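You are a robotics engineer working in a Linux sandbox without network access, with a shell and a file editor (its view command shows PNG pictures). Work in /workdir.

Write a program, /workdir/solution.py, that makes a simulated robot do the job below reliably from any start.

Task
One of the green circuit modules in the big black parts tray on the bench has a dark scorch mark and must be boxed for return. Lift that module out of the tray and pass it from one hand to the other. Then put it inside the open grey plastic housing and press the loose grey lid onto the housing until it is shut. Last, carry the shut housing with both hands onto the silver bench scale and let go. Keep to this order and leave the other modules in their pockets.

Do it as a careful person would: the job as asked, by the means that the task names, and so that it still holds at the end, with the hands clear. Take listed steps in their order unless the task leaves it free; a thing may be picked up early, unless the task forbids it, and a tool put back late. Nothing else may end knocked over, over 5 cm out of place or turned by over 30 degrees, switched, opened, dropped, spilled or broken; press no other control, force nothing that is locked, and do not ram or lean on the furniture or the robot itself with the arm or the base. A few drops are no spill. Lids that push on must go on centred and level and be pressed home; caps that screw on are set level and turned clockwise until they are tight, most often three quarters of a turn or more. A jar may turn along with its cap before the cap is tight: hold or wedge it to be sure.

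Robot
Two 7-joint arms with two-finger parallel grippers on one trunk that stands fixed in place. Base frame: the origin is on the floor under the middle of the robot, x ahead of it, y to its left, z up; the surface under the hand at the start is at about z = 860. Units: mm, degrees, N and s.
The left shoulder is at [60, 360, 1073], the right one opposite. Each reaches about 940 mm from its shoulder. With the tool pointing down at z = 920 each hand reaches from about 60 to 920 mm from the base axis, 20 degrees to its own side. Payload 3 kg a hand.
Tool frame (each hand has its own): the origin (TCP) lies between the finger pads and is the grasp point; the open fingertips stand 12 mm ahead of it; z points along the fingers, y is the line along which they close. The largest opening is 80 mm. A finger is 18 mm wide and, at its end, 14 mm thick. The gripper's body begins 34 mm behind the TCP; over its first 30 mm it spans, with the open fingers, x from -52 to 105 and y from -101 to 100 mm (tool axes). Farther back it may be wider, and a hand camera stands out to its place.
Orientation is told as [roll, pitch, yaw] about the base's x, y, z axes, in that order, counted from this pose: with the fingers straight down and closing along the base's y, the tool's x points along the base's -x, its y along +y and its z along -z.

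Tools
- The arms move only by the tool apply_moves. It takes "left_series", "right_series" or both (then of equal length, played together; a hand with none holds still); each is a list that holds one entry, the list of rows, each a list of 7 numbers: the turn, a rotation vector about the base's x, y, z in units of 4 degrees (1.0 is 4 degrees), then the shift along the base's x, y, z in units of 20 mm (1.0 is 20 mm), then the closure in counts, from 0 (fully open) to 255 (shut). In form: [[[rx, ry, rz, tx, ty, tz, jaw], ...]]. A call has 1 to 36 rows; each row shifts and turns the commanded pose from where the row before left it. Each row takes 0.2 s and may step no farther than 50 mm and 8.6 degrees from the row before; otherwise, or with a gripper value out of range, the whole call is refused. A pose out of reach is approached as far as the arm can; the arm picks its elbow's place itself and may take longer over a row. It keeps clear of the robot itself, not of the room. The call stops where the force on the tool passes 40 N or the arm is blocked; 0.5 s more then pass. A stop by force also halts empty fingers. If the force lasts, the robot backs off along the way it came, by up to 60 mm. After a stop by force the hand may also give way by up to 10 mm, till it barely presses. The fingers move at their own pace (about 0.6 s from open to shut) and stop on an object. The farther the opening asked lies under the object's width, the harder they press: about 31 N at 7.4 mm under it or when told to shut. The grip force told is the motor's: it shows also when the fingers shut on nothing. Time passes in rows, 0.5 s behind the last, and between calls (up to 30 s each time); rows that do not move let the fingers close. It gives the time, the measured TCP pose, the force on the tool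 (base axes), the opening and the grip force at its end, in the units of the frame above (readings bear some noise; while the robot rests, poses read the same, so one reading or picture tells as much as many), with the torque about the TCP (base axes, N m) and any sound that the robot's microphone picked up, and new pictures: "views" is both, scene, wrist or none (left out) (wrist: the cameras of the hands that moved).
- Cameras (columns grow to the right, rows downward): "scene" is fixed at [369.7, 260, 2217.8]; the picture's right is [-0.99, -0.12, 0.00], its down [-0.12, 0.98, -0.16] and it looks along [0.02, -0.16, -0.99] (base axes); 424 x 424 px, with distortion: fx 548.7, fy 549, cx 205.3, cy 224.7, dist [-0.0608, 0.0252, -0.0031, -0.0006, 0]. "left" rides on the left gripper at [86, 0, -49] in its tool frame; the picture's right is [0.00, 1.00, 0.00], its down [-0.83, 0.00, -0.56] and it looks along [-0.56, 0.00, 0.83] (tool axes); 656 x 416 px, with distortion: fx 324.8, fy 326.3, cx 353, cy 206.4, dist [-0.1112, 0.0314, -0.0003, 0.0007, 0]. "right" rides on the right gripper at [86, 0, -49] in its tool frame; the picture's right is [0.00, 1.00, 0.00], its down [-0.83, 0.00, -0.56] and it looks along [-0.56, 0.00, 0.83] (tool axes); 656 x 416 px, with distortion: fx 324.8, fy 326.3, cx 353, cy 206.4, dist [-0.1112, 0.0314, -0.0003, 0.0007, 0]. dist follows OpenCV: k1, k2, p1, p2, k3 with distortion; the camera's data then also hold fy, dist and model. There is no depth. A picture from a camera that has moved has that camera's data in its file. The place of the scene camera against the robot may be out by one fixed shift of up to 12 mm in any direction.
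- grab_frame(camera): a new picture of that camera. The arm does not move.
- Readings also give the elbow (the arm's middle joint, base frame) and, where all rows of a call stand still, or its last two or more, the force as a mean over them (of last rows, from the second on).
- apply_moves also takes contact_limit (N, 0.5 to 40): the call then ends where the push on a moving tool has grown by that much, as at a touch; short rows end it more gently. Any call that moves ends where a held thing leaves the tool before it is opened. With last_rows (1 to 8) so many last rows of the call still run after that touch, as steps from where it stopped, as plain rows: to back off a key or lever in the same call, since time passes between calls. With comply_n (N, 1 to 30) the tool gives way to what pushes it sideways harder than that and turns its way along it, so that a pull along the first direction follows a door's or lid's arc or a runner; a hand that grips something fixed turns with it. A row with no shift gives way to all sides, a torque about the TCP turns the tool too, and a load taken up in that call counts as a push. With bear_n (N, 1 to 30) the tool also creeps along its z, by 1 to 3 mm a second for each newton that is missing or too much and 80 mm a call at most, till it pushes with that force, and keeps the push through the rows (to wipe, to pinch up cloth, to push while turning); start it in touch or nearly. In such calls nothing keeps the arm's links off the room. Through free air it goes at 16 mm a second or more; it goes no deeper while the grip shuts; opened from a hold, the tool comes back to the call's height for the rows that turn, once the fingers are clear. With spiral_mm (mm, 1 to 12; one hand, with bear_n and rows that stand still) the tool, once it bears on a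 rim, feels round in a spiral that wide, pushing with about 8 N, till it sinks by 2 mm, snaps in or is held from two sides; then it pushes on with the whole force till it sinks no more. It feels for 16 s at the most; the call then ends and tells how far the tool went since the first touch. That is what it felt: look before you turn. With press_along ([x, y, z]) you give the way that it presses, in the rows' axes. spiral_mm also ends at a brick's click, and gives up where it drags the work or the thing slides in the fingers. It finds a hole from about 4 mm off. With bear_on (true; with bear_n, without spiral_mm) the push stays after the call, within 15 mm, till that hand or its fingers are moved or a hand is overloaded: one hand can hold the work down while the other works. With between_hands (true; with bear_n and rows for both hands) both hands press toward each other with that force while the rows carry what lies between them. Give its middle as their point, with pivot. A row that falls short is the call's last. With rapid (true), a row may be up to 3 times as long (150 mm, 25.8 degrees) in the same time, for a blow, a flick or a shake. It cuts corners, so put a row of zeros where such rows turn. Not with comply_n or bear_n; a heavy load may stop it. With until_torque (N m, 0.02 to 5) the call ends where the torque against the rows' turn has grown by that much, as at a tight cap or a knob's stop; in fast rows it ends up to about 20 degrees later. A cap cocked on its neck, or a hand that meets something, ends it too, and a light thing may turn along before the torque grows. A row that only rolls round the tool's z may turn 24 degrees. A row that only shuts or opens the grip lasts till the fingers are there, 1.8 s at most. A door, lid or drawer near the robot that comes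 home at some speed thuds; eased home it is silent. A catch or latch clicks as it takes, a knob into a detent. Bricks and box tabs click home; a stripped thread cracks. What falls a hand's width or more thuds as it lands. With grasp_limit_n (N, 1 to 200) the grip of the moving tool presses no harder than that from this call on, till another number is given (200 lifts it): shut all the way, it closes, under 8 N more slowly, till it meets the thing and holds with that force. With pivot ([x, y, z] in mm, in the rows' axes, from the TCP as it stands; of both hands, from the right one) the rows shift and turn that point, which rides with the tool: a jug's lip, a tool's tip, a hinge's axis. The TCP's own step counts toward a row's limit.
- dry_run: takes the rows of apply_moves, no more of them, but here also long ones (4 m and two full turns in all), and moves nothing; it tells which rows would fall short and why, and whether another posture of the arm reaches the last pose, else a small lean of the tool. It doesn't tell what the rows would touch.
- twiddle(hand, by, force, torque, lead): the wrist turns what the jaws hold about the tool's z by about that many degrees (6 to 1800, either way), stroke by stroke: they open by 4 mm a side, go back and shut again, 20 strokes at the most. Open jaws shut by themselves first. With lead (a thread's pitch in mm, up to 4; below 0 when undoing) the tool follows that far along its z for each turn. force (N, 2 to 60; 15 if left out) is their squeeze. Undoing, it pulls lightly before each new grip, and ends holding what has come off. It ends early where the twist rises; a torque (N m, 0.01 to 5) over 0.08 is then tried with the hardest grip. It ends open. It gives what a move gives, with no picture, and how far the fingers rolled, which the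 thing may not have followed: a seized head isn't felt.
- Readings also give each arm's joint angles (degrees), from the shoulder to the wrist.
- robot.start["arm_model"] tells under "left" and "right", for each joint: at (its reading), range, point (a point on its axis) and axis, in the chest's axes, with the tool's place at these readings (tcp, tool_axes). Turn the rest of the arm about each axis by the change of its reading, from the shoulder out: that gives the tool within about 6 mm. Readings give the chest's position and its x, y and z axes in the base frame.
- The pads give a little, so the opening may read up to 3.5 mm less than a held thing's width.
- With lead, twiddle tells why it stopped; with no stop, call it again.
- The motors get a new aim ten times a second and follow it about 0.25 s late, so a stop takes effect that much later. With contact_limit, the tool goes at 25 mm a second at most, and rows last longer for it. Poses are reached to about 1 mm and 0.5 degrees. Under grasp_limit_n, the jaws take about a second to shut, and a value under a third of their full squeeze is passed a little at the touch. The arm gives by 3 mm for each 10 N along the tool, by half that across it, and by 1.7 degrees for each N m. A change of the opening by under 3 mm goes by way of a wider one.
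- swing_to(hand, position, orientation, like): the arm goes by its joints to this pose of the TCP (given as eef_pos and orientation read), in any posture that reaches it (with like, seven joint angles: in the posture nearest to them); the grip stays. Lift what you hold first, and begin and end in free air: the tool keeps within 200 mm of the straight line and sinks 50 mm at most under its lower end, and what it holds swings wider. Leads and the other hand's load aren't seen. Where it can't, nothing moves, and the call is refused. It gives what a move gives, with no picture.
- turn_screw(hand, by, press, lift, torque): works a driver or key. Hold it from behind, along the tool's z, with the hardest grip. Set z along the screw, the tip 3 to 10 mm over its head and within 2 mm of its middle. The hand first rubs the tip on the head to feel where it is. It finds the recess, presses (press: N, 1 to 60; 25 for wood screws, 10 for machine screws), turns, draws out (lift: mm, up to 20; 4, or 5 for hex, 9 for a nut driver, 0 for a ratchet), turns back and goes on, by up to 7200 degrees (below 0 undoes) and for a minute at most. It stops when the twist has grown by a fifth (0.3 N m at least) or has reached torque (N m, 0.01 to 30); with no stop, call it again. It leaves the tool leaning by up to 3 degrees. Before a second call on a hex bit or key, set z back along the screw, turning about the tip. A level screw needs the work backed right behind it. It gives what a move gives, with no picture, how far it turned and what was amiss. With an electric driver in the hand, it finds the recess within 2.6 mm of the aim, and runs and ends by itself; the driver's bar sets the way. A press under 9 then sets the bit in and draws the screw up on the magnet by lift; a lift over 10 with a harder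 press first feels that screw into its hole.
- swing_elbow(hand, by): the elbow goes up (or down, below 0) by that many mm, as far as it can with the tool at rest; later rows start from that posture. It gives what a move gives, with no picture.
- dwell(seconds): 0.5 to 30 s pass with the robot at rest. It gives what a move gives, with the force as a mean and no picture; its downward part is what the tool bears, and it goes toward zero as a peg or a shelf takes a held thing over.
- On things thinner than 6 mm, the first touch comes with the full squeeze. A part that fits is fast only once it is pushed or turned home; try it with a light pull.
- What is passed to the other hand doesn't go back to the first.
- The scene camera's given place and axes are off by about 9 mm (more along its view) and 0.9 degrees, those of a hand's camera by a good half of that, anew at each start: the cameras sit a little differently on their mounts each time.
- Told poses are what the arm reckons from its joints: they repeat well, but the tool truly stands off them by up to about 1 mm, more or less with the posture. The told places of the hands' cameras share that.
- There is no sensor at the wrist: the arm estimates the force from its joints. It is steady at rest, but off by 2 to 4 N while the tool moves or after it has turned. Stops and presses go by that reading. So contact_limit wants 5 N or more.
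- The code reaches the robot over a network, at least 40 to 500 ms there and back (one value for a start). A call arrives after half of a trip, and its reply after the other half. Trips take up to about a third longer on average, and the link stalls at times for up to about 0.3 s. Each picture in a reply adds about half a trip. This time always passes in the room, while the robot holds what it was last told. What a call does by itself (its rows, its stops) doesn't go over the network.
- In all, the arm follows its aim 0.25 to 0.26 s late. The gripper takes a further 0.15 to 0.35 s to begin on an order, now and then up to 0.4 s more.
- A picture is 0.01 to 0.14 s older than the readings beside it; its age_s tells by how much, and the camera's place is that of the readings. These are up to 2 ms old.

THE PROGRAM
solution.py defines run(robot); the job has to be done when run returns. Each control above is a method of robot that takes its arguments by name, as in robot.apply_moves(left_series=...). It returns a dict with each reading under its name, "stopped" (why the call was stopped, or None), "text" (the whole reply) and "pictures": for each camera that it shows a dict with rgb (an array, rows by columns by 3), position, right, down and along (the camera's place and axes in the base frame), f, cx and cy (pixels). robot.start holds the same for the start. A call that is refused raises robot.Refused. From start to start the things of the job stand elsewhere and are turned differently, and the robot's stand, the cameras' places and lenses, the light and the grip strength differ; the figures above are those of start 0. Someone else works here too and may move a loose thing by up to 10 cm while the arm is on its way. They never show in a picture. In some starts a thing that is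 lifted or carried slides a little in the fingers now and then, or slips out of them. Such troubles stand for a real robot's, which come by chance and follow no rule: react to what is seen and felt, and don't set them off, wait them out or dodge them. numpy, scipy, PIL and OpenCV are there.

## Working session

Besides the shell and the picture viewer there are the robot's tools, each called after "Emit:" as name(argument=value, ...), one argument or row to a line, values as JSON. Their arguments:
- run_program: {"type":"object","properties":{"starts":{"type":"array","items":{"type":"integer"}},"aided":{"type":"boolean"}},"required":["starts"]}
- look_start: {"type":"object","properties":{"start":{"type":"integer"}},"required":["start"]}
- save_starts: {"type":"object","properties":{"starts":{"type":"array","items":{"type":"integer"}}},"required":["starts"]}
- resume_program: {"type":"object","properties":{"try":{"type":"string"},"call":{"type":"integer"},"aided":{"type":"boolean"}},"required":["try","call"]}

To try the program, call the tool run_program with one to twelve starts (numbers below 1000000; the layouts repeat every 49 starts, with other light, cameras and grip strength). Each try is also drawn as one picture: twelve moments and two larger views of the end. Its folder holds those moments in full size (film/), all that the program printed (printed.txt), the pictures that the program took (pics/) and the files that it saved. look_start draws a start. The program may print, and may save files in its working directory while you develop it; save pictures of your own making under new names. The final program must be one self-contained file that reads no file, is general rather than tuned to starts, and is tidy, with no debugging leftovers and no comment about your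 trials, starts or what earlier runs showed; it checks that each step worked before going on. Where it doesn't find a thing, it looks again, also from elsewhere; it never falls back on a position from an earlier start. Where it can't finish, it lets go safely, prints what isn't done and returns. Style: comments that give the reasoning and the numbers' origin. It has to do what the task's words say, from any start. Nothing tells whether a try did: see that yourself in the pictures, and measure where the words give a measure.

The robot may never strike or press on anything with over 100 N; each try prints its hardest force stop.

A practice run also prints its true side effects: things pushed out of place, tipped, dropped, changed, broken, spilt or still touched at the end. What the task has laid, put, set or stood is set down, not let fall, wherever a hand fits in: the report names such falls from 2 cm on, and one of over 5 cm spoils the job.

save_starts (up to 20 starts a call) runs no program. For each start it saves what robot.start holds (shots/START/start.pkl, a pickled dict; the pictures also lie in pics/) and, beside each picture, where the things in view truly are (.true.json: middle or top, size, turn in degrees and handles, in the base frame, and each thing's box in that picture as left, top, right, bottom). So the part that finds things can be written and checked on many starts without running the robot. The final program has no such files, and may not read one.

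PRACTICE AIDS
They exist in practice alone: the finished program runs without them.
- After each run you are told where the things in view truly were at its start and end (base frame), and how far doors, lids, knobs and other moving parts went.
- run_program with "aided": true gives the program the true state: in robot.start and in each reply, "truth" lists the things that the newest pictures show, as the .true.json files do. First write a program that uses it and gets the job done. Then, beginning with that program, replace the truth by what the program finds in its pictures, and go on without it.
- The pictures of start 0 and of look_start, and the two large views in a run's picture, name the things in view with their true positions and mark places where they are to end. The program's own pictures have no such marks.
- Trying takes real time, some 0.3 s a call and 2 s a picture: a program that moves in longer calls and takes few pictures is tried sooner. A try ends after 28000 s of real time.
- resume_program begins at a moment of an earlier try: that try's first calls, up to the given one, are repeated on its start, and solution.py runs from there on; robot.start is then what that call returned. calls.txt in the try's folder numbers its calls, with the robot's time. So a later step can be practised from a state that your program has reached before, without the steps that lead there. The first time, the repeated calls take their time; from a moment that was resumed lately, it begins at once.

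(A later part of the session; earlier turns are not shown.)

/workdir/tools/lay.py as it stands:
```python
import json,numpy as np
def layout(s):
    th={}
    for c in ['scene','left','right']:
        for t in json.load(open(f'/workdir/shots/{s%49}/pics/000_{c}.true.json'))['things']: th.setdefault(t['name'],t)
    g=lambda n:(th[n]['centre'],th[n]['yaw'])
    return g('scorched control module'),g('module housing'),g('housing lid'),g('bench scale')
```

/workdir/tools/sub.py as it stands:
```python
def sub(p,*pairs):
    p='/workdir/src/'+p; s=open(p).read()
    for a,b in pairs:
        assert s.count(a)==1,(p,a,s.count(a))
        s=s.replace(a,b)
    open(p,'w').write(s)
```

Emit:
run_program(
  starts=[0,20,24,28,1,5,36,47,40,21,18,4],
  aided=true,
)

```text
start 0: the program ran to its end; ended at 344 s after 148 calls; force stops 0; side effects: none; picture: runs/014_start0/film.png
truly, at the start (base frame, mm): scorched control module middle [684.0, 54.0, 924.0], turned 0.0 degrees; module housing middle [433.0, -11.0, 879.0], turned 92.0 degrees; bench scale middle [409.0, 260.0, 869.0], turned 21.0 degrees; housing lid middle [450.0, -230.0, 913.0], turned -90.0 degrees; bench scale tare button middle [491.0, 200.0, 879.0], slid to -0.0 (shut 0.0, open 2.0); yellow lot label middle [602.0, 79.0, 906.0], turned -90.0 degrees; green test button middle [645.0, 367.0, 921.0], slid to -0.0 (shut 0.0, open 4.0); control module middle [684.0, -267.0, 924.0], turned 0.0 degrees; duct tape middle [430.0, -230.0, 884.0], turned -90.0 degrees; control module middle [684.0, -426.0, 924.0], turned 0.0 degrees; tester lid middle [796.0, 445.0, 963.0], turned to 0.0 degrees (shut 0.0, open 100.0); sprung test probes middle [785.0, 444.0, 935.0], slid to -0.0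 (shut 0.0, open 5.0); tester power switch middle [645.0, 525.0, 927.0], turned to 0.0 degrees (shut 0.0, open 90.0); control module middle [787.0, -106.0, 924.0], turned 0.0 degrees; control module middle [786.0, -426.0, 924.0], turned 0.0 degrees; control module middle [890.0, 53.0, 924.0], turned 0.0 degrees
truly, at the end (base frame, mm): scorched control module middle [417.0, 174.0, 897.0], turned -51.0 degrees; module housing middle [415.0, 176.0, 897.0], turned 127.0 degrees; bench scale middle [409.0, 260.0, 869.0], turned 21.0 degrees; tester power switch middle [645.0, 525.0, 927.0], turned to 0.0 degrees (shut 0.0, open 90.0); control module middle [684.0, -426.0, 924.0], turned 0.0 degrees; green test button middle [645.0, 367.0, 921.0], slid to -0.0 (shut 0.0, open 4.0); duct tape middle [430.0, -230.0, 884.0], turned -90.0 degrees; control module middle [684.0, -267.0, 924.0], turned 0.0 degrees; housing lid middle [415.0, 176.0, 914.0], turned -53.0 degrees; bench scale tare button middle [491.0, 200.0, 879.0], slid to -0.0 (shut 0.0, open 2.0); tester lid middle [796.0, 445.0, 963.0], turned to 0.0 degrees (shut 0.0, open 100.0); sprung test probes middle [785.0, 444.0, 935.0], slid to -0.0 (shut 0.0, open 5.0); control module middle [786.0, -426.0, 924.0], turned 0.0 degrees
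truly, parts that move: bench scale tare button slides from 0 (shut) to 2 (open) mm: -0 at the start, -0 to -0 on the way, -0 at the end; green test button slides from 0 (shut) to 4 (open) mm: -0 at the start, -0 to -0 on the way, -0 at the end; tester lid turns from 0 (shut) to 100 (open) degrees: 0 at the start, 0 to 0 on the way, 0 at the end; sprung test probes slides from 0 (shut) to 5 (open) mm: -0 at the start, -0 to -0 on the way, -0 at the end; tester power switch turns from 0 (shut) to 90 (open) degrees: 0 at the start, 0 to 0 on the way, 0 at the end; right bench drawer slides from 0 (shut) to 220 (open) mm: 0 at the start, 0 to 0 on the way, 0 at the end
Setback: the housing is not where it was

start 20: the program ran to its end; ended at 411 s after 176 calls; force stops 0; side effects: none; picture: runs/014_start20/film.png
truly, at the start (base frame, mm): scorched control module middle [634.0, 137.0, 924.0], turned 0.0 degrees; module housing middle [400.0, -3.0, 879.0], turned -90.0 degrees; bench scale middle [388.0, 179.0, 869.0], turned 103.0 degrees; control module middle [634.0, -184.0, 924.0], turned 0.0 degrees; housing lid middle [400.0, -130.0, 913.0], turned -90.0 degrees; control module middle [634.0, -343.0, 924.0], turned 0.0 degrees; duct tape middle [380.0, -130.0, 884.0], turned -90.0 degrees; yellow lot label middle [552.0, 162.0, 906.0], turned -90.0 degrees; control module middle [737.0, -23.0, 924.0], turned 0.0 degrees; control module middle [736.0, -343.0, 924.0], turned 0.0 degrees; bench scale tare button middle [459.0, 252.0, 879.0], slid to -0.0 (shut 0.0, open 2.0); control module middle [841.0, -184.0, 924.0], turned 0.0 degrees; bench parts tray middle [840.0, -103.0, 912.0], turned 0.0 degrees; green test button middle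 [595.0, 467.0, 921.0], slid to -0.0 (shut 0.0, open 4.0); control module middle [840.0, -344.0, 924.0], turned 0.0 degrees; control module middle [840.0, 136.0, 924.0], turned 0.0 degrees
truly, at the end (base frame, mm): scorched control module middle [387.0, 181.0, 897.0], turned -52.0 degrees; module housing middle [389.0, 179.0, 897.0], turned -53.0 degrees; bench scale middle [388.0, 179.0, 869.0], turned 103.0 degrees; green test button middle [595.0, 467.0, 921.0], slid to -0.0 (shut 0.0, open 4.0); tester power switch middle [595.0, 625.0, 927.0], turned to 0.0 degrees (shut 0.0, open 90.0); control module middle [634.0, -343.0, 924.0], turned 0.0 degrees; tester lid middle [746.0, 545.0, 963.0], turned to 0.0 degrees (shut 0.0, open 100.0); sprung test probes middle [735.0, 544.0, 935.0], slid to -0.0 (shut 0.0, open 5.0); bench scale tare button middle [459.0, 252.0, 879.0], slid to -0.0 (shut 0.0, open 2.0); control module middle [736.0, -343.0, 924.0], turned 0.0 degrees; housing lid middle [389.0, 179.0, 914.0], turned -53.0 degrees; control module middle [634.0, -184.0, 924.0], turned 0.0 degrees; duct tape middle [380.0, -130.0, 884.0], turned -90.0 degrees; yellow lot label middle [552.0, 162.0, 906.0], turned -90.0 degrees
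truly, parts that move: bench scale tare button slides from 0 (shut) to 2 (open) mm: -0 at the start, -0 to -0 on the way, -0 at the end; green test button slides from 0 (shut) to 4 (open) mm: -0 at the start, -0 to -0 on the way, -0 at the end; right bench drawer slides from 0 (shut) to 220 (open) mm: 0 at the start, 0 to 0 on the way, 0 at the end; tester lid turns from 0 (shut) to 100 (open) degrees: 0 at the start, 0 to 0 on the way, 0 at the end; sprung test probes slides from 0 (shut) to 5 (open) mm: -0 at the start, -0 to -0 on the way, -0 at the end; tester power switch turns from 0 (shut) to 90 (open) degrees: 0 at the start, 0 to 0 on the way, 0 at the end
Setback: the housing is not where it was

start 24: the program ran to its end; ended at 491 s after 200 calls; force stops 0; side effects: none; picture: runs/014_start24/film.png
truly, at the start (base frame, mm): scorched control module middle [634.0, 139.0, 924.0], turned 0.0 degrees; module housing middle [349.0, 46.0, 879.0], turned 118.0 degrees; bench scale middle [360.0, 460.0, 869.0], turned -14.0 degrees; control module middle [634.0, -182.0, 924.0], turned 0.0 degrees; green test button middle [595.0, 467.0, 921.0], slid to -0.0 (shut 0.0, open 4.0); control module middle [737.0, -21.0, 924.0], turned 0.0 degrees; housing lid middle [400.0, -130.0, 913.0], turned -90.0 degrees; control module middle [634.0, -341.0, 924.0], turned 0.0 degrees; tester lid middle [746.0, 545.0, 963.0], turned to 0.0 degrees (shut 0.0, open 100.0); control module middle [841.0, -182.0, 924.0], turned 0.0 degrees; sprung test probes middle [734.0, 545.0, 935.0], slid to -0.0 (shut 0.0, open 5.0); control module middle [736.0, -341.0, 924.0], turned 0.0 degrees; tester power switch middle [595.0, 625.0, 927.0], turned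 to 0.0 degrees (shut 0.0, open 90.0); bench scale tare button middle [392.0, 363.0, 879.0], slid to -0.0 (shut 0.0, open 2.0); duct tape middle [380.0, -130.0, 884.0], turned -90.0 degrees; bench parts tray middle [840.0, -101.0, 912.0], turned 0.0 degrees
truly, at the end (base frame, mm): scorched control module middle [360.0, 466.0, 897.0], turned -63.0 degrees; module housing middle [359.0, 464.0, 897.0], turned 116.0 degrees; bench scale middle [360.0, 460.0, 869.0], turned -14.0 degrees; housing lid middle [359.0, 464.0, 914.0], turned -64.0 degrees; green test button middle [595.0, 467.0, 921.0], slid to -0.0 (shut 0.0, open 4.0); tester power switch middle [595.0, 625.0, 927.0], turned to 0.0 degrees (shut 0.0, open 90.0); bench scale tare button middle [392.0, 363.0, 879.0], slid to -0.0 (shut 0.0, open 2.0); control module middle [634.0, -341.0, 924.0], turned 0.0 degrees; tester lid middle [746.0, 545.0, 963.0], turned to 0.0 degrees (shut 0.0, open 100.0); sprung test probes middle [734.0, 545.0, 935.0], slid to -0.0 (shut 0.0, open 5.0); control module middle [736.0, -341.0, 924.0], turned 0.0 degrees; control module middle [634.0, -182.0, 924.0], turned 0.0 degrees; duct tape middle [380.0, -130.0, 884.0], turned -90.0 degrees; yellow lot label middle [552.0, 164.0, 906.0], turned -90.0 degrees
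truly, parts that move: green test button slides from 0 (shut) to 4 (open) mm: -0 at the start, -0 to -0 on the way, -0 at the end; tester lid turns from 0 (shut) to 100 (open) degrees: 0 at the start, 0 to 0 on the way, 0 at the end; sprung test probes slides from 0 (shut) to 5 (open) mm: -0 at the start, -0 to -0 on the way, -0 at the end; tester power switch turns from 0 (shut) to 90 (open) degrees: 0 at the start, 0 to 0 on the way, 0 at the end; bench scale tare button slides from 0 (shut) to 2 (open) mm: -0 at the start, -0 to -0 on the way, -0 at the end; right bench drawer slides from 0 (shut) to 220 (open) mm: 0 at the start, 0 to 0 on the way, 0 at the end; middle bench drawer slides from 0 (shut) to 220 (open) mm: 0 at the start, 0 to 0 on the way, 0 at the end
Setback: the right fingers met something on their way to the module
Setback: the right fingers met something on their way to the module
Setback: the right fingers met something on their way to the module
Setback: the right fingers met something on their way to the module
Setback: the right fingers met something on their way to the module
Setback: the housing is not where it was

start 28: the program ran to its end; ended at 315 s after 127 calls; force stops 0; side effects: none; picture: runs/014_start28/film.png
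truly, at the start (base frame, mm): scorched control module middle [626.0, 120.0, 924.0], turned 0.0 degrees; module housing middle [385.0, 21.0, 879.0], turned 15.0 degrees; bench scale middle [445.0, 410.0, 869.0], turned -89.0 degrees; control module middle [626.0, -201.0, 924.0], turned 0.0 degrees; green test button middle [645.0, 367.0, 921.0], slid to -0.0 (shut 0.0, open 4.0); control module middle [626.0, -360.0, 924.0], turned 0.0 degrees; control module middle [728.0, -360.0, 924.0], turned 0.0 degrees; housing lid middle [450.0, -230.0, 913.0], turned -90.0 degrees; control module middle [833.0, -201.0, 924.0], turned 0.0 degrees; control module middle [729.0, -40.0, 924.0], turned 0.0 degrees; tester lid middle [796.0, 445.0, 963.0], turned to 0.0 degrees (shut 0.0, open 100.0); sprung test probes middle [785.0, 444.0, 935.0], slid to -0.0 (shut 0.0, open 5.0); tester power switch middle [645.0, 525.0, 927.0], turned to 0.0 degrees (shut 0.0, open 90.0); duct tape middle [430.0, -230.0, 884.0], turned -90.0 degrees; control module middle [832.0, -361.0, 924.0], turned 0.0 degrees; bench parts tray middle [832.0, -120.0, 912.0], turned 0.0 degrees
truly, at the end (base frame, mm): scorched control module middle [445.0, 407.0, 897.0], turned -163.0 degrees; module housing middle [446.0, 406.0, 897.0], turned 16.0 degrees; bench scale middle [445.0, 410.0, 869.0], turned -89.0 degrees; housing lid middle [446.0, 406.0, 915.0], turned -165.0 degrees; tester power switch middle [645.0, 525.0, 927.0], turned to 0.0 degrees (shut 0.0, open 90.0); bench scale tare button middle [360.0, 354.0, 879.0], slid to -0.0 (shut 0.0, open 2.0); control module middle [626.0, -360.0, 924.0], turned 0.0 degrees; green test button middle [645.0, 367.0, 921.0], slid to -0.0 (shut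 0.0, open 4.0); duct tape middle [430.0, -230.0, 884.0], turned -90.0 degrees; control module middle [728.0, -360.0, 924.0], turned 0.0 degrees; control module middle [626.0, -201.0, 924.0], turned 0.0 degrees; tester lid middle [796.0, 445.0, 963.0], turned to 0.0 degrees (shut 0.0, open 100.0); sprung test probes middle [785.0, 444.0, 935.0], slid to -0.0 (shut 0.0, open 5.0)
truly, parts that move: green test button slides from 0 (shut) to 4 (open) mm: -0 at the start, -0 to -0 on the way, -0 at the end; tester lid turns from 0 (shut) to 100 (open) degrees: 0 at the start, 0 to 0 on the way, 0 at the end; sprung test probes slides from 0 (shut) to 5 (open) mm: -0 at the start, -0 to -0 on the way, -0 at the end; tester power switch turns from 0 (shut) to 90 (open) degrees: 0 at the start, 0 to 0 on the way, 0 at the end; bench scale tare button slides from 0 (shut) to 2 (open) mm: -0 at the start, -0 to -0 on the way, -0 at the end; right bench drawer slides from 0 (shut) to 220 (open) mm: 0 at the start, 0 to 0 on the way, 0 at the end; middle bench drawer slides from 0 (shut) to 220 (open) mm: 0 at the start, 0 to 0 on the way, 0 at the end

start 1: the program ran to its end; ended at 386 s after 158 calls; force stops 0; side effects: none; picture: runs/014_start1/film.png
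truly, at the start (base frame, mm): scorched control module middle [834.0, 37.0, 924.0], turned 0.0 degrees; module housing middle [518.0, -77.0, 879.0], turned 164.0 degrees; bench scale middle [594.0, 249.0, 869.0], turned 33.0 degrees; housing lid middle [600.0, -230.0, 913.0], turned -90.0 degrees; duct tape middle [580.0, -230.0, 884.0], turned -90.0 degrees; bench scale tare button middle [687.0, 207.0, 879.0], slid to -0.0 (shut 0.0, open 2.0); green test button middle [795.0, 367.0, 921.0], slid to -0.0 (shut 0.0, open 4.0); yellow lot label middle [752.0, 62.0, 906.0], turned -90.0 degrees; control module middle [834.0, -284.0, 924.0], turned 0.0 degrees; tester power switch middle [795.0, 525.0, 927.0], turned to 0.0 degrees (shut 0.0, open 90.0); tester lid middle [946.0, 445.0, 963.0], turned to 0.0 degrees (shut 0.0, open 100.0); sprung test probes middle [935.0, 444.0, 935.0], slid to -0.0 (shut 0.0, open 5.0)
truly, at the end (base frame, mm): scorched control module middle [598.0, 250.0, 897.0], turned 144.0 degrees; module housing middle [597.0, 248.0, 897.0], turned 145.0 degrees; bench scale middle [594.0, 249.0, 869.0], turned 33.0 degrees; housing lid middle [597.0, 248.0, 914.0], turned 144.0 degrees; duct tape middle [580.0, -230.0, 884.0], turned -90.0 degrees; tester power switch middle [795.0, 525.0, 927.0], turned to 0.0 degrees (shut 0.0, open 90.0)
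truly, parts that move: bench scale tare button slides from 0 (shut) to 2 (open) mm: -0 at the start, -0 to -0 on the way, -0 at the end; green test button slides from 0 (shut) to 4 (open) mm: -0 at the start, -0 to -0 on the way, -0 at the end; tester power switch turns from 0 (shut) to 90 (open) degrees: 0 at the start, 0 to 0 on the way, 0 at the end; tester lid turns from 0 (shut) to 100 (open) degrees: 0 at the start, 0 to 0 on the way, 0 at the end; sprung test probes slides from 0 (shut) to 5 (open) mm: -0 at the start, -0 to -0 on the way, -0 at the end; right bench drawer slides from 0 (shut) to 220 (open) mm: 0 at the start, 0 to 0 on the way, 0 at the end
Setback: the housing is not where it was
Setback: the housing is not where it was

start 5: the program ran to its end; ended at 425 s after 181 calls; force stops 0; side effects: none; picture: runs/014_start5/film.png
truly, at the start (base frame, mm): scorched control module middle [734.0, 114.0, 924.0], turned 0.0 degrees; module housing middle [544.0, -49.0, 879.0], turned 81.0 degrees; bench scale middle [447.0, 166.0, 869.0], turned 68.0 degrees; housing lid middle [500.0, -180.0, 913.0], turned -90.0 degrees; control module middle [734.0, -207.0, 924.0], turned 0.0 degrees; control module middle [734.0, -366.0, 924.0], turned 0.0 degrees; green test button middle [695.0, 417.0, 921.0], slid to -0.0 (shut 0.0, open 4.0); duct tape middle [480.0, -180.0, 884.0], turned -90.0 degrees; yellow lot label middle [652.0, 139.0, 906.0], turned -90.0 degrees; bench scale tare button middle [547.0, 184.0, 879.0], slid to -0.0 (shut 0.0, open 2.0); control module middle [836.0, -366.0, 924.0], turned 0.0 degrees; tester lid middle [846.0, 495.0, 963.0], turned to 0.0 degrees (shut 0.0, open 100.0); tester power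 switch middle [695.0, 575.0, 927.0], turned to 0.0 degrees (shut 0.0, open 90.0); sprung test probes middle [834.0, 495.0, 935.0], slid to -0.0 (shut 0.0, open 5.0); control module middle [837.0, -46.0, 924.0], turned 0.0 degrees; control module middle [941.0, -207.0, 924.0], turned 0.0 degrees
truly, at the end (base frame, mm): scorched control module middle [444.0, 165.0, 897.0], turned -90.0 degrees; module housing middle [445.0, 165.0, 897.0], turned 90.0 degrees; bench scale middle [447.0, 166.0, 869.0], turned 68.0 degrees; green test button middle [695.0, 417.0, 921.0], slid to -0.0 (shut 0.0, open 4.0); control module middle [734.0, -366.0, 924.0], turned 0.0 degrees; duct tape middle [480.0, -180.0, 884.0], turned -90.0 degrees; housing lid middle [445.0, 165.0, 914.0], turned -91.0 degrees; bench scale tare button middle [547.0, 184.0, 879.0], slid to -0.0 (shut 0.0, open 2.0)
truly, parts that move: green test button slides from 0 (shut) to 4 (open) mm: -0 at the start, -0 to -0 on the way, -0 at the end; bench scale tare button slides from 0 (shut) to 2 (open) mm: -0 at the start, -0 to -0 on the way, -0 at the end; tester lid turns from 0 (shut) to 100 (open) degrees: 0 at the start, 0 to 0 on the way, 0 at the end; tester power switch turns from 0 (shut) to 90 (open) degrees: 0 at the start, 0 to 0 on the way, 0 at the end; sprung test probes slides from 0 (shut) to 5 (open) mm: -0 at the start, -0 to -0 on the way, -0 at the end; right bench drawer slides from 0 (shut) to 220 (open) mm: 0 at the start, 0 to 0 on the way, 0 at the end
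Setback: the left hand has missed the housing
Setback: the housing is not where it was
Setback: the housing is not where it was

start 36: the program ran to its end; ended at 315 s after 144 calls; force stops 0; side effects: none; picture: runs/014_start36/film.png
truly, at the start (base frame, mm): scorched control module middle [719.0, 170.0, 924.0], turned 0.0 degrees; module housing middle [535.0, 119.0, 879.0], turned 23.0 degrees; bench scale middle [473.0, 536.0, 869.0], turned 102.0 degrees; green test button middle [645.0, 417.0, 921.0], slid to -0.0 (shut 0.0, open 4.0); yellow lot label middle [637.0, 195.0, 906.0], turned -90.0 degrees; housing lid middle [450.0, -180.0, 913.0], turned -90.0 degrees; duct tape middle [430.0, -180.0, 884.0], turned -90.0 degrees; tester power switch middle [645.0, 575.0, 927.0], turned to 0.0 degrees (shut 0.0, open 90.0); control module middle [719.0, -151.0, 924.0], turned 0.0 degrees; tester lid middle [796.0, 495.0, 963.0], turned to 0.0 degrees (shut 0.0, open 100.0); bench scale tare button middle [546.0, 608.0, 879.0], slid to -0.0 (shut 0.0, open 2.0); sprung test probes middle [784.0, 495.0, 935.0], slid to -0.0 (shut 0.0, open 5.0); control module middle [822.0, 10.0, 924.0], turned 0.0 degrees; control module middle [719.0, -310.0, 924.0], turned 0.0 degrees
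truly, at the end (base frame, mm): scorched control module middle [449.0, 513.0, 897.0], turned -159.0 degrees; module housing middle [449.0, 511.0, 897.0], turned 21.0 degrees; bench scale middle [473.0, 536.0, 869.0], turned 102.0 degrees; housing lid middle [449.0, 511.0, 914.0], turned -159.0 degrees; bench scale tare button middle [546.0, 608.0, 879.0], slid to -0.0 (shut 0.0, open 2.0); tester power switch middle [645.0, 575.0, 927.0], turned to 0.0 degrees (shut 0.0, open 90.0); green test button middle [645.0, 417.0, 921.0], slid to -0.0 (shut 0.0, open 4.0); duct tape middle [430.0, -180.0, 884.0], turned -90.0 degrees; control module middle [719.0, -310.0, 924.0], turned 0.0 degrees; tester lid middle [796.0, 495.0, 963.0], turned to 0.0 degrees (shut 0.0, open 100.0); sprung test probes middle [784.0, 495.0, 935.0], slid to -0.0 (shut 0.0, open 5.0); yellow lot label middle [637.0, 195.0, 906.0], turned -90.0 degrees
truly, parts that move: green test button slides from 0 (shut) to 4 (open) mm: -0 at the start, -0 to -0 on the way, -0 at the end; tester power switch turns from 0 (shut) to 90 (open) degrees: 0 at the start, 0 to 0 on the way, 0 at the end; tester lid turns from 0 (shut) to 100 (open) degrees: 0 at the start, 0 to 0 on the way, 0 at the end; bench scale tare button slides from 0 (shut) to 2 (open) mm: -0 at the start, -0 to -0 on the way, -0 at the end; sprung test probes slides from 0 (shut) to 5 (open) mm: -0 at the start, -0 to -0 on the way, -0 at the end

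start 47: the program ran to its end; ended at 517 s after 244 calls; force stops 0; side effects: none; picture: runs/014_start47/film.png
truly, at the start (base frame, mm): scorched control module middle [664.0, 170.0, 924.0], turned 0.0 degrees; module housing middle [314.0, 228.0, 879.0], turned 153.0 degrees; bench scale middle [375.0, 487.0, 869.0], turned 45.0 degrees; bench scale tare button middle [475.0, 465.0, 879.0], slid to -0.0 (shut 0.0, open 2.0); green test button middle [595.0, 417.0, 921.0], slid to -0.0 (shut 0.0, open 4.0); yellow lot label middle [582.0, 195.0, 906.0], turned -90.0 degrees; tester power switch middle [595.0, 575.0, 927.0], turned to 0.0 degrees (shut 0.0, open 90.0); housing lid middle [400.0, -180.0, 913.0], turned -90.0 degrees; control module middle [664.0, -151.0, 924.0], turned 0.0 degrees; control module middle [767.0, 10.0, 924.0], turned 0.0 degrees; duct tape middle [380.0, -180.0, 884.0], turned -90.0 degrees; tester lid middle [746.0, 495.0, 963.0], turned to 0.0 degrees (shut 0.0, open 100.0); sprung test probes middle [735.0, 494.0, 935.0], slid to -0.0 (shut 0.0, open 5.0)
truly, at the end (base frame, mm): scorched control module middle [308.0, 227.0, 879.0], turned 161.0 degrees; module housing middle [307.0, 224.0, 879.0], turned 162.0 degrees; bench scale middle [375.0, 487.0, 869.0], turned 45.0 degrees; bench scale tare button middle [475.0, 465.0, 879.0], slid to -0.0 (shut 0.0, open 2.0); tester power switch middle [595.0, 575.0, 927.0], turned to 0.0 degrees (shut 0.0, open 90.0); green test button middle [595.0, 417.0, 921.0], slid to -0.0 (shut 0.0, open 4.0); tester lid middle [746.0, 495.0, 963.0], turned to 0.0 degrees (shut 0.0, open 100.0); sprung test probes middle [735.0, 494.0, 935.0], slid to -0.0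 (shut 0.0, open 5.0); control module middle [664.0, -310.0, 924.0], turned 0.0 degrees; housing lid middle [307.0, 224.0, 896.0], turned 162.0 degrees; duct tape middle [380.0, -180.0, 884.0], turned -90.0 degrees; yellow lot label middle [582.0, 195.0, 906.0], turned -90.0 degrees; control module middle [766.0, -310.0, 924.0], turned 0.0 degrees
truly, parts that move: bench scale tare button slides from 0 (shut) to 2 (open) mm: -0 at the start, -0 to -0 on the way, -0 at the end; green test button slides from 0 (shut) to 4 (open) mm: -0 at the start, -0 to -0 on the way, -0 at the end; tester power switch turns from 0 (shut) to 90 (open) degrees: 0 at the start, 0 to 0 on the way, 0 at the end; tester lid turns from 0 (shut) to 100 (open) degrees: 0 at the start, 0 to 0 on the way, 0 at the end; sprung test probes slides from 0 (shut) to 5 (open) mm: -0 at the start, -0 to -0 on the way, -0 at the end; right bench drawer slides from 0 (shut) to 220 (open) mm: 0 at the start, 0 to 0 on the way, 0 at the end
Setback: the module has slipped out of the left hand
Setback: the housing is not where it was
Setback: the right hand fell short by 50 mm
Setback: the right hand fell short by 48 mm
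Setback: the right hand fell short by 49 mm
Setback: the right hand fell short by 49 mm
Setback: the right hand fell short by 49 mm
Setback: the right hand fell short by 49 mm
Setback: the right hand fell short by 50 mm
Setback: the right hand fell short by 50 mm
Setback: the right hand fell short by 51 mm
Setback: the right hand fell short by 51 mm
Not done: carrying the housing onto the scale

start 40: the program ran to its end; ended at 332 s after 138 calls; force stops 0; side effects: none; picture: runs/014_start40/film.png
truly, at the start (base frame, mm): scorched control module middle [684.0, 262.0, 924.0], turned 0.0 degrees; module housing middle [378.0, 99.0, 879.0], turned 157.0 degrees; bench scale middle [475.0, 585.0, 869.0], turned -176.0 degrees; green test button middle [645.0, 467.0, 921.0], slid to -0.0 (shut 0.0, open 4.0); housing lid middle [450.0, -130.0, 913.0], turned -90.0 degrees; bench scale tare button middle [414.0, 667.0, 879.0], slid to -0.0 (shut 0.0, open 2.0); yellow lot label middle [602.0, 287.0, 906.0], turned -90.0 degrees; tester power switch middle [645.0, 625.0, 927.0], turned to 0.0 degrees (shut 0.0, open 90.0); control module middle [684.0, -59.0, 924.0], turned 0.0 degrees; duct tape middle [430.0, -130.0, 884.0], turned -90.0 degrees; control module middle [787.0, 102.0, 924.0], turned 0.0 degrees; control module middle [684.0, -218.0, 924.0], turned 0.0 degrees; tester lid middle [796.0, 545.0, 963.0], turned to 0.0 degrees (shut 0.0, open 100.0); sprung test probes middle [784.0, 545.0, 935.0], slid to -0.0 (shut 0.0, open 5.0)
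truly, at the end (base frame, mm): scorched control module middle [444.0, 506.0, 897.0], turned -155.0 degrees; module housing middle [444.0, 504.0, 897.0], turned -155.0 degrees; bench scale middle [475.0, 585.0, 869.0], turned -176.0 degrees; housing lid middle [444.0, 504.0, 914.0], turned -155.0 degrees; bench scale tare button middle [414.0, 667.0, 879.0], slid to -0.0 (shut 0.0, open 2.0); green test button middle [645.0, 467.0, 921.0], slid to -0.0 (shut 0.0, open 4.0); tester power switch middle [645.0, 625.0, 927.0], turned to 0.0 degrees (shut 0.0, open 90.0); yellow lot label middle [602.0, 287.0, 906.0], turned -90.0 degrees; tester lid middle [796.0, 545.0, 963.0], turned to 0.0 degrees (shut 0.0, open 100.0); sprung test probes middle [784.0, 545.0, 935.0], slid to -0.0 (shut 0.0, open 5.0); control module middle [684.0, -218.0, 924.0], turned 0.0 degrees; duct tape middle [430.0, -130.0, 884.0], turned -90.0 degrees
truly, parts that move: green test button slides from 0 (shut) to 4 (open) mm: -0 at the start, -0 to -0 on the way, -0 at the end; bench scale tare button slides from 0 (shut) to 2 (open) mm: -0 at the start, -0 to -0 on the way, -0 at the end; tester power switch turns from 0 (shut) to 90 (open) degrees: 0 at the start, 0 to 0 on the way, 0 at the end; tester lid turns from 0 (shut) to 100 (open) degrees: 0 at the start, 0 to 0 on the way, 0 at the end; sprung test probes slides from 0 (shut) to 5 (open) mm: -0 at the start, -0 to -0 on the way, -0 at the end; right bench drawer slides from 0 (shut) to 220 (open) mm: 0 at the start, 0 to 0 on the way, 0 at the end; middle bench drawer slides from 0 (shut) to 220 (open) mm: 0 at the start, 0 to 0 on the way, 0 at the end
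Setback: the housing is not where it was

start 21: the program ran to its end; ended at 312 s after 142 calls; force stops 0; side effects: none; picture: runs/014_start21/film.png
truly, at the start (base frame, mm): scorched control module middle [684.0, 110.0, 924.0], turned 0.0 degrees; module housing middle [478.0, -20.0, 879.0], turned 80.0 degrees; bench scale middle [404.0, 455.0, 869.0], turned -22.0 degrees; housing lid middle [450.0, -180.0, 913.0], turned -90.0 degrees; control module middle [684.0, -211.0, 924.0], turned 0.0 degrees; duct tape middle [430.0, -180.0, 884.0], turned -90.0 degrees; bench scale tare button middle [423.0, 355.0, 879.0], slid to -0.0 (shut 0.0, open 2.0); yellow lot label middle [602.0, 135.0, 906.0], turned -90.0 degrees; control module middle [787.0, -50.0, 924.0], turned 0.0 degrees; green test button middle [645.0, 417.0, 921.0], slid to -0.0 (shut 0.0, open 4.0); control module middle [684.0, -370.0, 924.0], turned 0.0 degrees; tester power switch middle [645.0, 575.0, 927.0], turned to 0.0 degrees (shut 0.0, open 90.0)
truly, at the end (base frame, mm): scorched control module middle [403.0, 436.0, 897.0], turned -107.0 degrees; module housing middle [406.0, 436.0, 897.0], turned 73.0 degrees; bench scale middle [404.0, 455.0, 869.0], turned -22.0 degrees; housing lid middle [406.0, 436.0, 914.0], turned -107.0 degrees; bench scale tare button middle [423.0, 355.0, 879.0], slid to -0.0 (shut 0.0, open 2.0); tester power switch middle [645.0, 575.0, 927.0], turned to 0.0 degrees (shut 0.0, open 90.0); green test button middle [645.0, 417.0, 921.0], slid to -0.0 (shut 0.0, open 4.0); control module middle [684.0, -370.0, 924.0], turned 0.0 degrees; duct tape middle [430.0, -180.0, 884.0], turned -90.0 degrees; tester lid middle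 [796.0, 495.0, 963.0], turned to 0.0 degrees (shut 0.0, open 100.0); control module middle [786.0, -370.0, 924.0], turned 0.0 degrees; control module middle [684.0, -211.0, 924.0], turned 0.0 degrees
truly, parts that move: bench scale tare button slides from 0 (shut) to 2 (open) mm: -0 at the start, -0 to -0 on the way, -0 at the end; green test button slides from 0 (shut) to 4 (open) mm: -0 at the start, -0 to -0 on the way, -0 at the end; tester power switch turns from 0 (shut) to 90 (open) degrees: 0 at the start, 0 to 0 on the way, 0 at the end; right bench drawer slides from 0 (shut) to 220 (open) mm: 0 at the start, 0 to 0 on the way, 0 at the end; tester lid turns from 0 (shut) to 100 (open) degrees: 0 at the start, 0 to 0 on the way, 0 at the end; sprung test probes slides from 0 (shut) to 5 (open) mm: -0 at the start, -0 to -0 on the way, -0 at the end; middle bench drawer slides from 0 (shut) to 220 (open) mm: 0 at the start, 0 to 0 on the way, 0 at the end

start 18: the program ran to its end; ended at 310 s after 141 calls; force stops 0; side effects: none; picture: runs/014_start18/film.png
truly, at the start (base frame, mm): scorched control module middle [684.0, 149.0, 924.0], turned 0.0 degrees; module housing middle [496.0, -38.0, 879.0], turned -149.0 degrees; bench scale middle [460.0, 500.0, 869.0], turned -54.0 degrees; housing lid middle [450.0, -230.0, 913.0], turned -90.0 degrees; green test button middle [645.0, 367.0, 921.0], slid to -0.0 (shut 0.0, open 4.0); control module middle [684.0, -172.0, 924.0], turned 0.0 degrees; duct tape middle [430.0, -230.0, 884.0], turned -90.0 degrees; tester lid middle [796.0, 445.0, 963.0], turned to 0.0 degrees (shut 0.0, open 100.0); tester power switch middle [645.0, 525.0, 927.0], turned to 0.0 degrees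 (shut 0.0, open 90.0); yellow lot label middle [602.0, 174.0, 906.0], turned -90.0 degrees; sprung test probes middle [784.0, 445.0, 935.0], slid to -0.0 (shut 0.0, open 5.0); control module middle [684.0, -331.0, 924.0], turned 0.0 degrees; bench scale tare button middle [423.0, 405.0, 879.0], slid to -0.0 (shut 0.0, open 2.0); control module middle [787.0, -11.0, 924.0], turned 0.0 degrees; control module middle [786.0, -331.0, 924.0], turned 0.0 degrees; control module middle [891.0, -172.0, 924.0], turned 0.0 degrees
truly, at the end (base frame, mm): scorched control module middle [462.0, 506.0, 897.0], turned -151.0 degrees; module housing middle [462.0, 504.0, 897.0], turned -151.0 degrees; bench scale middle [460.0, 500.0, 869.0], turned -54.0 degrees; housing lid middle [462.0, 504.0, 914.0], turned -152.0 degrees; bench scale tare button middle [423.0, 405.0, 879.0], slid to -0.0 (shut 0.0, open 2.0); tester power switch middle [645.0, 525.0, 927.0], turned to 0.0 degrees (shut 0.0, open 90.0); green test button middle [645.0, 367.0, 921.0], slid to -0.0 (shut 0.0, open 4.0); duct tape middle [430.0, -230.0, 884.0], turned -90.0 degrees; control module middle [684.0, -331.0, 924.0], turned 0.0 degrees; tester lid middle [796.0, 445.0, 963.0], turned to 0.0 degrees (shut 0.0, open 100.0); sprung test probes middle [784.0, 445.0, 935.0], slid to -0.0 (shut 0.0, open 5.0); control module middle [786.0, -331.0, 924.0], turned 0.0 degrees
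truly, parts that move: green test button slides from 0 (shut) to 4 (open) mm: -0 at the start, -0 to -0 on the way, -0 at the end; tester lid turns from 0 (shut) to 100 (open) degrees: 0 at the start, 0 to 0 on the way, 0 at the end; tester power switch turns from 0 (shut) to 90 (open) degrees: 0 at the start, 0 to 0 on the way, 0 at the end; sprung test probes slides from 0 (shut) to 5 (open) mm: -0 at the start, -0 to -0 on the way, -0 at the end; bench scale tare button slides from 0 (shut) to 2 (open) mm: -0 at the start, -0 to -0 on the way, -0 at the end

start 4: the program ran to its end; ended at 1140 s after 474 calls; force stops 0; side effects: none; picture: runs/014_start4/film.png
truly, at the start (base frame, mm): scorched control module middle [689.0, 120.0, 924.0], turned 0.0 degrees; module housing middle [509.0, 74.0, 879.0], turned 93.0 degrees; bench scale middle [454.0, 374.0, 869.0], turned -163.0 degrees; green test button middle [695.0, 367.0, 921.0], slid to -0.0 (shut 0.0, open 4.0); housing lid middle [500.0, -230.0, 913.0], turned -90.0 degrees; control module middle [689.0, -201.0, 924.0], turned 0.0 degrees; duct tape middle [480.0, -230.0, 884.0], turned -90.0 degrees; tester power switch middle [695.0, 525.0, 927.0], turned to 0.0 degrees (shut 0.0, open 90.0); yellow lot label middle [607.0, 145.0, 906.0], turned -90.0 degrees; control module middle [792.0, -40.0, 924.0], turned 0.0 degrees; control module middle [689.0, -360.0, 924.0], turned 0.0 degrees; tester lid middle [846.0, 445.0, 963.0], turned to 0.0 degrees (shut 0.0, open 100.0); sprung test probes middle [835.0, 444.0, 935.0], slid to -0.0 (shut 0.0, open 5.0); control module middle [791.0, -360.0, 924.0], turned 0.0 degrees; control module middle [896.0, -201.0, 924.0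], turned 0.0 degrees
truly, at the end (base frame, mm): scorched control module middle [459.0, 375.0, 897.0], turned 143.0 degrees; module housing middle [457.0, 375.0, 897.0], turned 143.0 degrees; bench scale middle [454.0, 374.0, 869.0], turned -163.0 degrees; housing lid middle [457.0, 375.0, 914.0], turned 143.0 degrees; bench scale tare button middle [377.0, 441.0, 879.0], slid to -0.0 (shut 0.0, open 2.0); tester power switch middle [695.0, 525.0, 927.0], turned to 0.0 degrees (shut 0.0, open 90.0); control module middle [689.0, -360.0, 924.0], turned 0.0 degrees; duct tape middle [480.0, -230.0, 884.0], turned -90.0 degrees; green test button middle [695.0, 367.0, 921.0], slid to -0.0 (shut 0.0, open 4.0); control module middle [791.0, -360.0, 924.0], turned 0.0 degrees; control module middle [689.0, -201.0, 924.0], turned 0.0 degrees
truly, parts that move: green test button slides from 0 (shut) to 4 (open) mm: -0 at the start, -0 to -0 on the way, -0 at the end; tester power switch turns from 0 (shut) to 90 (open) degrees: 0 at the start, 0 to 0 on the way, 0 at the end; tester lid turns from 0 (shut) to 100 (open) degrees: 0 at the start, 0 to 0 on the way, 0 at the end; sprung test probes slides from 0 (shut) to 5 (open) mm: -0 at the start, -0 to -0 on the way, -0 at the end; bench scale tare button slides from 0 (shut) to 2 (open) mm: -0 at the start, -0 to -0 on the way, -0 at the end; right bench drawer slides from 0 (shut) to 220 (open) mm: 0 at the start, 0 to 0 on the way, 0 at the end
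Setback: the lid is not shut
Setback: the lid is not shut
Setback: the lid is not shut
Setback: the housing is not where it was
Setback: the lid is not shut
Setback: the lid is not shut
Setback: the lid is not shut
Setback: the lid is not shut
```

```bash
cd /workdir
python3 tools/ev.py 014_start0 014_start24 014_start1 014_start5 | grep -v 'touch$\|furniture\|proud 0'
```

```text
== 014_start0
28 spot lid 1 q0.71 err [-0.1 -2.1 1.7] yaw 0.2 tilt 4.3/0 cpu 1
33 spot scale 1 q0.72 err [-1.2 -0.9 3.4] yaw 0.1 tilt 0.5/0 cpu 1
38 slide (array([ 0., 0., 0., 0., 0., 30.]), 3.5) cpu 1
81 check_housing housing q0.48 err [-1.1 -0.8 0.7] yaw 1 tilt 0.2/0 moved [-0.7 -0. 0.2 0. 0.1 0.2]
102 check_housing housing q0.00 err [-0.7 -1.7 -0.1] yaw 0.9 tilt 0.3/0 moved [-0. 0. -0.1 -0.1 0. 0.1]
PRINT Setback: the housing is not where it was
108 in_hand lid q0.78 err [-0. -2.6 0. ] yaw 0.2 tilt 0.8/1 vs nominal [ 0.7 -0.5 0.6 0.7 0.2 0. ]
119 t266 shut_lid.press_lid.feel 14 r [433, -15, 915] F[-2, 0, 3] w0 STOP row 11 (right hand): touch HEARD snap
120 proud -0.4
140 t324 weigh.carry_over.bear 24 l [444, 251, 925] F[1, 5, -2] w21 r [392, 96, 922] F[-1, -5, -1] w17.3 STOP row 18 (left hand): the arm was blocked (arm near the other arm)
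cpu 19.7927717
== 014_start24
28 spot lid 1 q0.66 err [-0.7 -2.4 -0.9] yaw -0 tilt 3/0 cpu 9
33 spot scale 1 q0.54 err [-3.1 -3. 1.4] yaw -0.3 tilt 0.2/0 cpu 1
38 slide (array([-26.8, 0.5, -0.1, 0. , 0. , 0. ]), 3.5) cpu 1
55 spot module 1 q0.65 err [-4.3 -0.1 6.7] yaw -0.2 tilt 0.1/0 cpu 1
70 pass_over module side q0.49 err [ 0. -0.5 0.2] yaw 0.2 tilt 1.4/1 moved [-0.6 0.2 1.1 0.1 -0.8 0.1]
PRINT Setback: the right fingers met something on their way to the module
118 in_hand module q0.49 err [-0.4 -0. -0.4] yaw -0 tilt 0.4/1 vs nominal [-0.1 -1.8 -4.6 -0.1 -0.4 -0.1]
120 pass_over module side q0.42 err [-0.7 -0.7 1. ] yaw -0.1 tilt 1/1 moved [-0.2 0.3 1.3 -0.2 -0.5 -0. ]
127 in_hand module side q0.45 err [ 1.1 -3.5 -10. ] yaw 4.7 tilt 27.2/15 vs nominal [ 4.5 -0.5 -11.4 -0.1 -16.4 -0.1]
152 check_housing housing q0.00 err [-0.2 -0.3 -0.2] yaw 0.1 tilt 0.2/0 moved [ 0. 1.2 -0.1 -0. -0. -0.2]
PRINT Setback: the housing is not where it was
169 t410 shut_lid.press_lid.feel 13 r [339, 67, 916] F[-1, 0, 3] w0 STOP row 10 (right hand): touch HEARD snap
cpu 42.49211759
== 014_start1
33 spot scale 1 q0.70 err [-1.6 -1.3 6.9] yaw 0.2 tilt 0.2/0 cpu 0
64 track housing q0.08 err [87.3 5.4 0.4] yaw -0.1 tilt 0.1/0 moved [-0.1 -0.3 0.1 -0. 0. -0.1]
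PRINT Setback: the housing is not where it was
70 slide (array([ 9.7, -34.7, 0. , 0. , 0. , -20. ]), 3.5) cpu 0
110 check_housing housing q0.14 err [-0.9 -0.5 -0.3] yaw 0.2 tilt 0.2/0 moved [-0.1 1.1 -0. 0. -0. 0.1]
PRINT Setback: the housing is not where it was
127 t316 shut_lid.press_lid.feel 13 r [601, -59, 915] F[2, 1, 2] w0 STOP row 11 (right hand): touch HEARD snap
128 proud -0.4
cpu 78.367453859
== 014_start5
28 spot lid 9 q0.55 err [ 1.4 -0.1 2.2] yaw 0.3 tilt 2.2/0 cpu 12
30 spot lid 0 cpu 12
40 slide (array([ -6.6, -122.2, 0. , 0. , 0. , 0. ]), 3.5) cpu 1
PRINT Setback: the left hand has missed the housing
54 slide (array([ -7. , -37.3, -0.1, 0. , 0. , 10. ]), 3.5) cpu 0
73 spot module 1 q0.68 err [-1. -1.4 3.1] yaw 0.3 tilt 0.5/0 cpu 0
105 spot lid 6 q0.61 err [127.6 80.9 -7.2] yaw -177.9 tilt 2.5/0 cpu 9
109 spot lid 6 q0.61 err [-52.9 181. -42.3] yaw 93.9 tilt 5.2/0 cpu 9
126 check_housing housing q0.27 err [-0.1 -1.5 1. ] yaw 0 tilt 0.2/0 moved [-0.5 -0.2 0.2 0.1 -0. -0.3]
PRINT Setback: the housing is not where it was
130 spot housing 2 q0.56 err [-0.6 8.7 -1.4] yaw -0.2 tilt 0.3/0 cpu 1
133 track housing q0.39 err [-0.2 -9.4 -0.6] yaw 0.3 tilt 0.2/0 moved [-0.7 -0.6 0.8 0.1 0.1 0.5]
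PRINT Setback: the housing is not where it was
137 spot housing 1 q0.71 err [-0.1 3.5 -0.8] yaw 0.3 tilt 0/0 cpu 0
150 t352 shut_lid.press_lid.feel 13 r [430, -39, 916] F[-2, 0, 2] w0 STOP row 10 (right hand): touch HEARD snap
cpu 76.896467098
```

```bash
cd /workdir; grep -A22 'carry_over.jaws' runs/014_start0/log.txt | head -22 | cut -c1-330; echo; grep -B6 -A3 'fell short by 50' runs/014_start47/log.txt | head -12| cut -c1-300
```

```text
131 t298 weigh.carry_over.jaws 6 l [421, 529, 1112] F[1, 0, -2] w54.1 J[-40, -29, 13, 140, 7, 68, -31] r [445, -15, 1036] F[0, 2, -2] w54.1 J[106, 1, -66, 122, 8, 64, 36]  
132 t301 weigh.carry_over.travel.move 13 r [408, -110, 974] F[-1, 1, 0] w54.1 J[100, -29, -66, 147, -34, 49, -17]  
133 t306 weigh.carry_over.move 15 l [469, 84, 974] F[1, -1, -1] w54.1 J[-4, -2, 38, 136, 2, 46, -70]  
134 PIC left weigh.carry_over  
135 PIC right weigh.carry_over  
    track shut housing q0.58 err [-0.8 -0.7  0.1] yaw 0.3 tilt 0.3/0 moved [-0.9 -0.6  1.8 -0.1 -0.4 -0.3]
136 t308 weigh.carry_over.move 4 l [464, 58, 932] F[1, -3, 0] w54.1 J[-2, 6, 38, 136, -6, 40, -62] r [412, -84, 931] F[-1, -1, 0] w54.1 J[115, -20, -80, 146, -29, 40, -19]  
137 t313 weigh.carry_over.feel 21 l [464, 59, 880] F[-1, 1, 0] w54.1 J[1, 13, 35, 137, -14, 33, -56] r [413, -85, 880] F[2, 0, -1] w54.1 J[137, -17, -104, 147, -30, 30, -19]  
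138 t317 weigh.carry_over.jaws 6 l [464, 61, 880] F[0, 6, -1] w27.4 J[0, 13, 35, 137, -14, 33, -56] r [412, -87, 880] F[0, -6, 2] w23.7 J[137, -17, -104, 147, -30, 31, -19]  
139 t319 weigh.carry_over.bear 6 l [464, 61, 925] F[1, 8, -3] w26.4 J[-1, 6, 38, 136, -7, 39, -61] r [412, -87, 924] F[0, -6, -3] w22.7 J[116, -18, -81, 147, -27, 38, -20]  
140 t324 weigh.carry_over.bear 24 l [444, 251, 925] F[1, 5, -2] w21.0 J[-5, -11, 22, 155, 7, 36, -91] r [392, 96, 922] F[-1, -5, -1] w17.3 J[163, -48, -102, 120, -56, 60, 12] STOP stopped in row 18 (left hand): the arm was blocked (arm near the other arm); the commanded pose is now the mea 
141 t326 weigh.carry_over.feel 19 l [445, 251, 913] F[2, 7, 1] w17.8 J[-6, -9, 23, 156, 6, 33, -91] r [391, 95, 911] F[-2, -4, -1] w14.2 J[163, -51, -103, 121, -59, 61, 14] STOP stopped in row 7 (left hand): the force on the tool changed by as much as was asked; the commanded pose now li 
142 t329 weigh.carry_over.jaws 6 l [444, 249, 914] F[0, 1, -1] w54.1 J[-6, -10, 23, 156, 6, 33, -90] r [391, 96, 912] F[-1, 1, 0] w54.1 J[163, -51, -103, 120, -59, 61, 14]  
143 t331 weigh.carry_over.move 8 l [444, 249, 973] F[2, 1, 0] w54.1 J[-4, -18, 21, 153, 8, 44, -93] r [391, 96, 971] F[0, 2, 0] w54.1 J[159, -48, -95, 119, -53, 66, 11]  
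144 t335 weigh.carry_over.move 15 l [420, 530, 1112] F[0, -2, -1] w54.1 J[-38, -29, 11, 141, 6, 67, -31] r [420, -500, 1112] F[1, 4, -3] w54.1 J[59, -72, -55, 138, -52, 97, 25]  
145 t338 weigh.is_on_scale.locate.look_at.jaws 6 l [420, 530, 1112] F[0, -1, -1] w80.0 J[-38, -29, 11, 141, 6, 67, -31]  
146 t340 weigh.is_on_scale.locate.look_at.travel.move 9 l [422, 167, 1077] F[0, 1, 0] w80.0 J[-23, -28, 44, 136, 23, 75, 8]  
147 PIC left weigh.is_on_scale.locate.look_at  | module ([417.0, 174.0, 897.0], -51.0, 0) | housing ([415.0, 176.0, 897.0], 127.0, 0) | lid ([415.0, 176.0, 914.0], -53.0, 0) 
    spot shut housing 1 q0.73 err [-0.7 -1.1 -0.6] yaw 0.3 tilt 0.4/0 cpu 0
148 t344 weigh.move 9 l [420, 530, 1112] F[0, 1, 1] w80.0 J[-38, -29, 11, 141, 6, 68, -30] r [420, -500, 1112] F[1, 5, -3] w54.1 J[60, -71, -55, 137, -52, 97, 25]  
cpu 19.7927717

140 t292 weigh.locate.look_at.travel.move 17 r [313, 225, 1037] F[3, 0, -2] w79.8 J[79, 20, -17, 96, 15, 70, 57]  
141 PIC right weigh.locate.look_at  
    spot shut housing 1 q0.76 err [-1.4 -1.1 -0.8] yaw 0.1 tilt 0.2/0 cpu 0
    slide None cpu 0
142 t295 weigh.carry_over.jaws 6 l [420, 531, 1112] F[-1, 0, -1] w54.0 J[-30, -28, 4, 141, 2, 67, -28] r [314, 225, 1037] F[4, 2, -1] w53.8 J[79, 20, -17, 96, 15, 69, 56]  
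143 t297 weigh.carry_over.travel.move 10 r [234, 178, 1010] F[2, 3, -4] w53.8 J[90, 2, -16, 131, -26, 35, 70]  
PRINT Setback: the right hand fell short by 50 mm
144 t298 back_off 1 l [420, 531, 1113] F[-2, 0, -1] w54.0 J[-30, -28, 4, 140, 2, 68, -28] r [235, 178, 1011] F[2, 1, -3] w53.8 J[90, 2, -16, 130, -26, 36, 70]  
145 t300 weigh.locate.look_at.jaws 6 l [420, 531, 1113] F[-1, 1, -1] w80.1 J[-30, -28, 4, 140, 2, 68, -28]  
146 t304 weigh.locate.look_at.travel.park.move 16 r [420, -500, 1111] F[2, 3, -3] w53.8 J[49, -59, -53, 139, -43, 87, 17]  
--
206 t431 weigh.locate.look_at.travel.move 17 r [316, 224, 1037] F[3, 3, -2] w79.8 J[110, 30, -56, 95, 34, 75, 46]  
```

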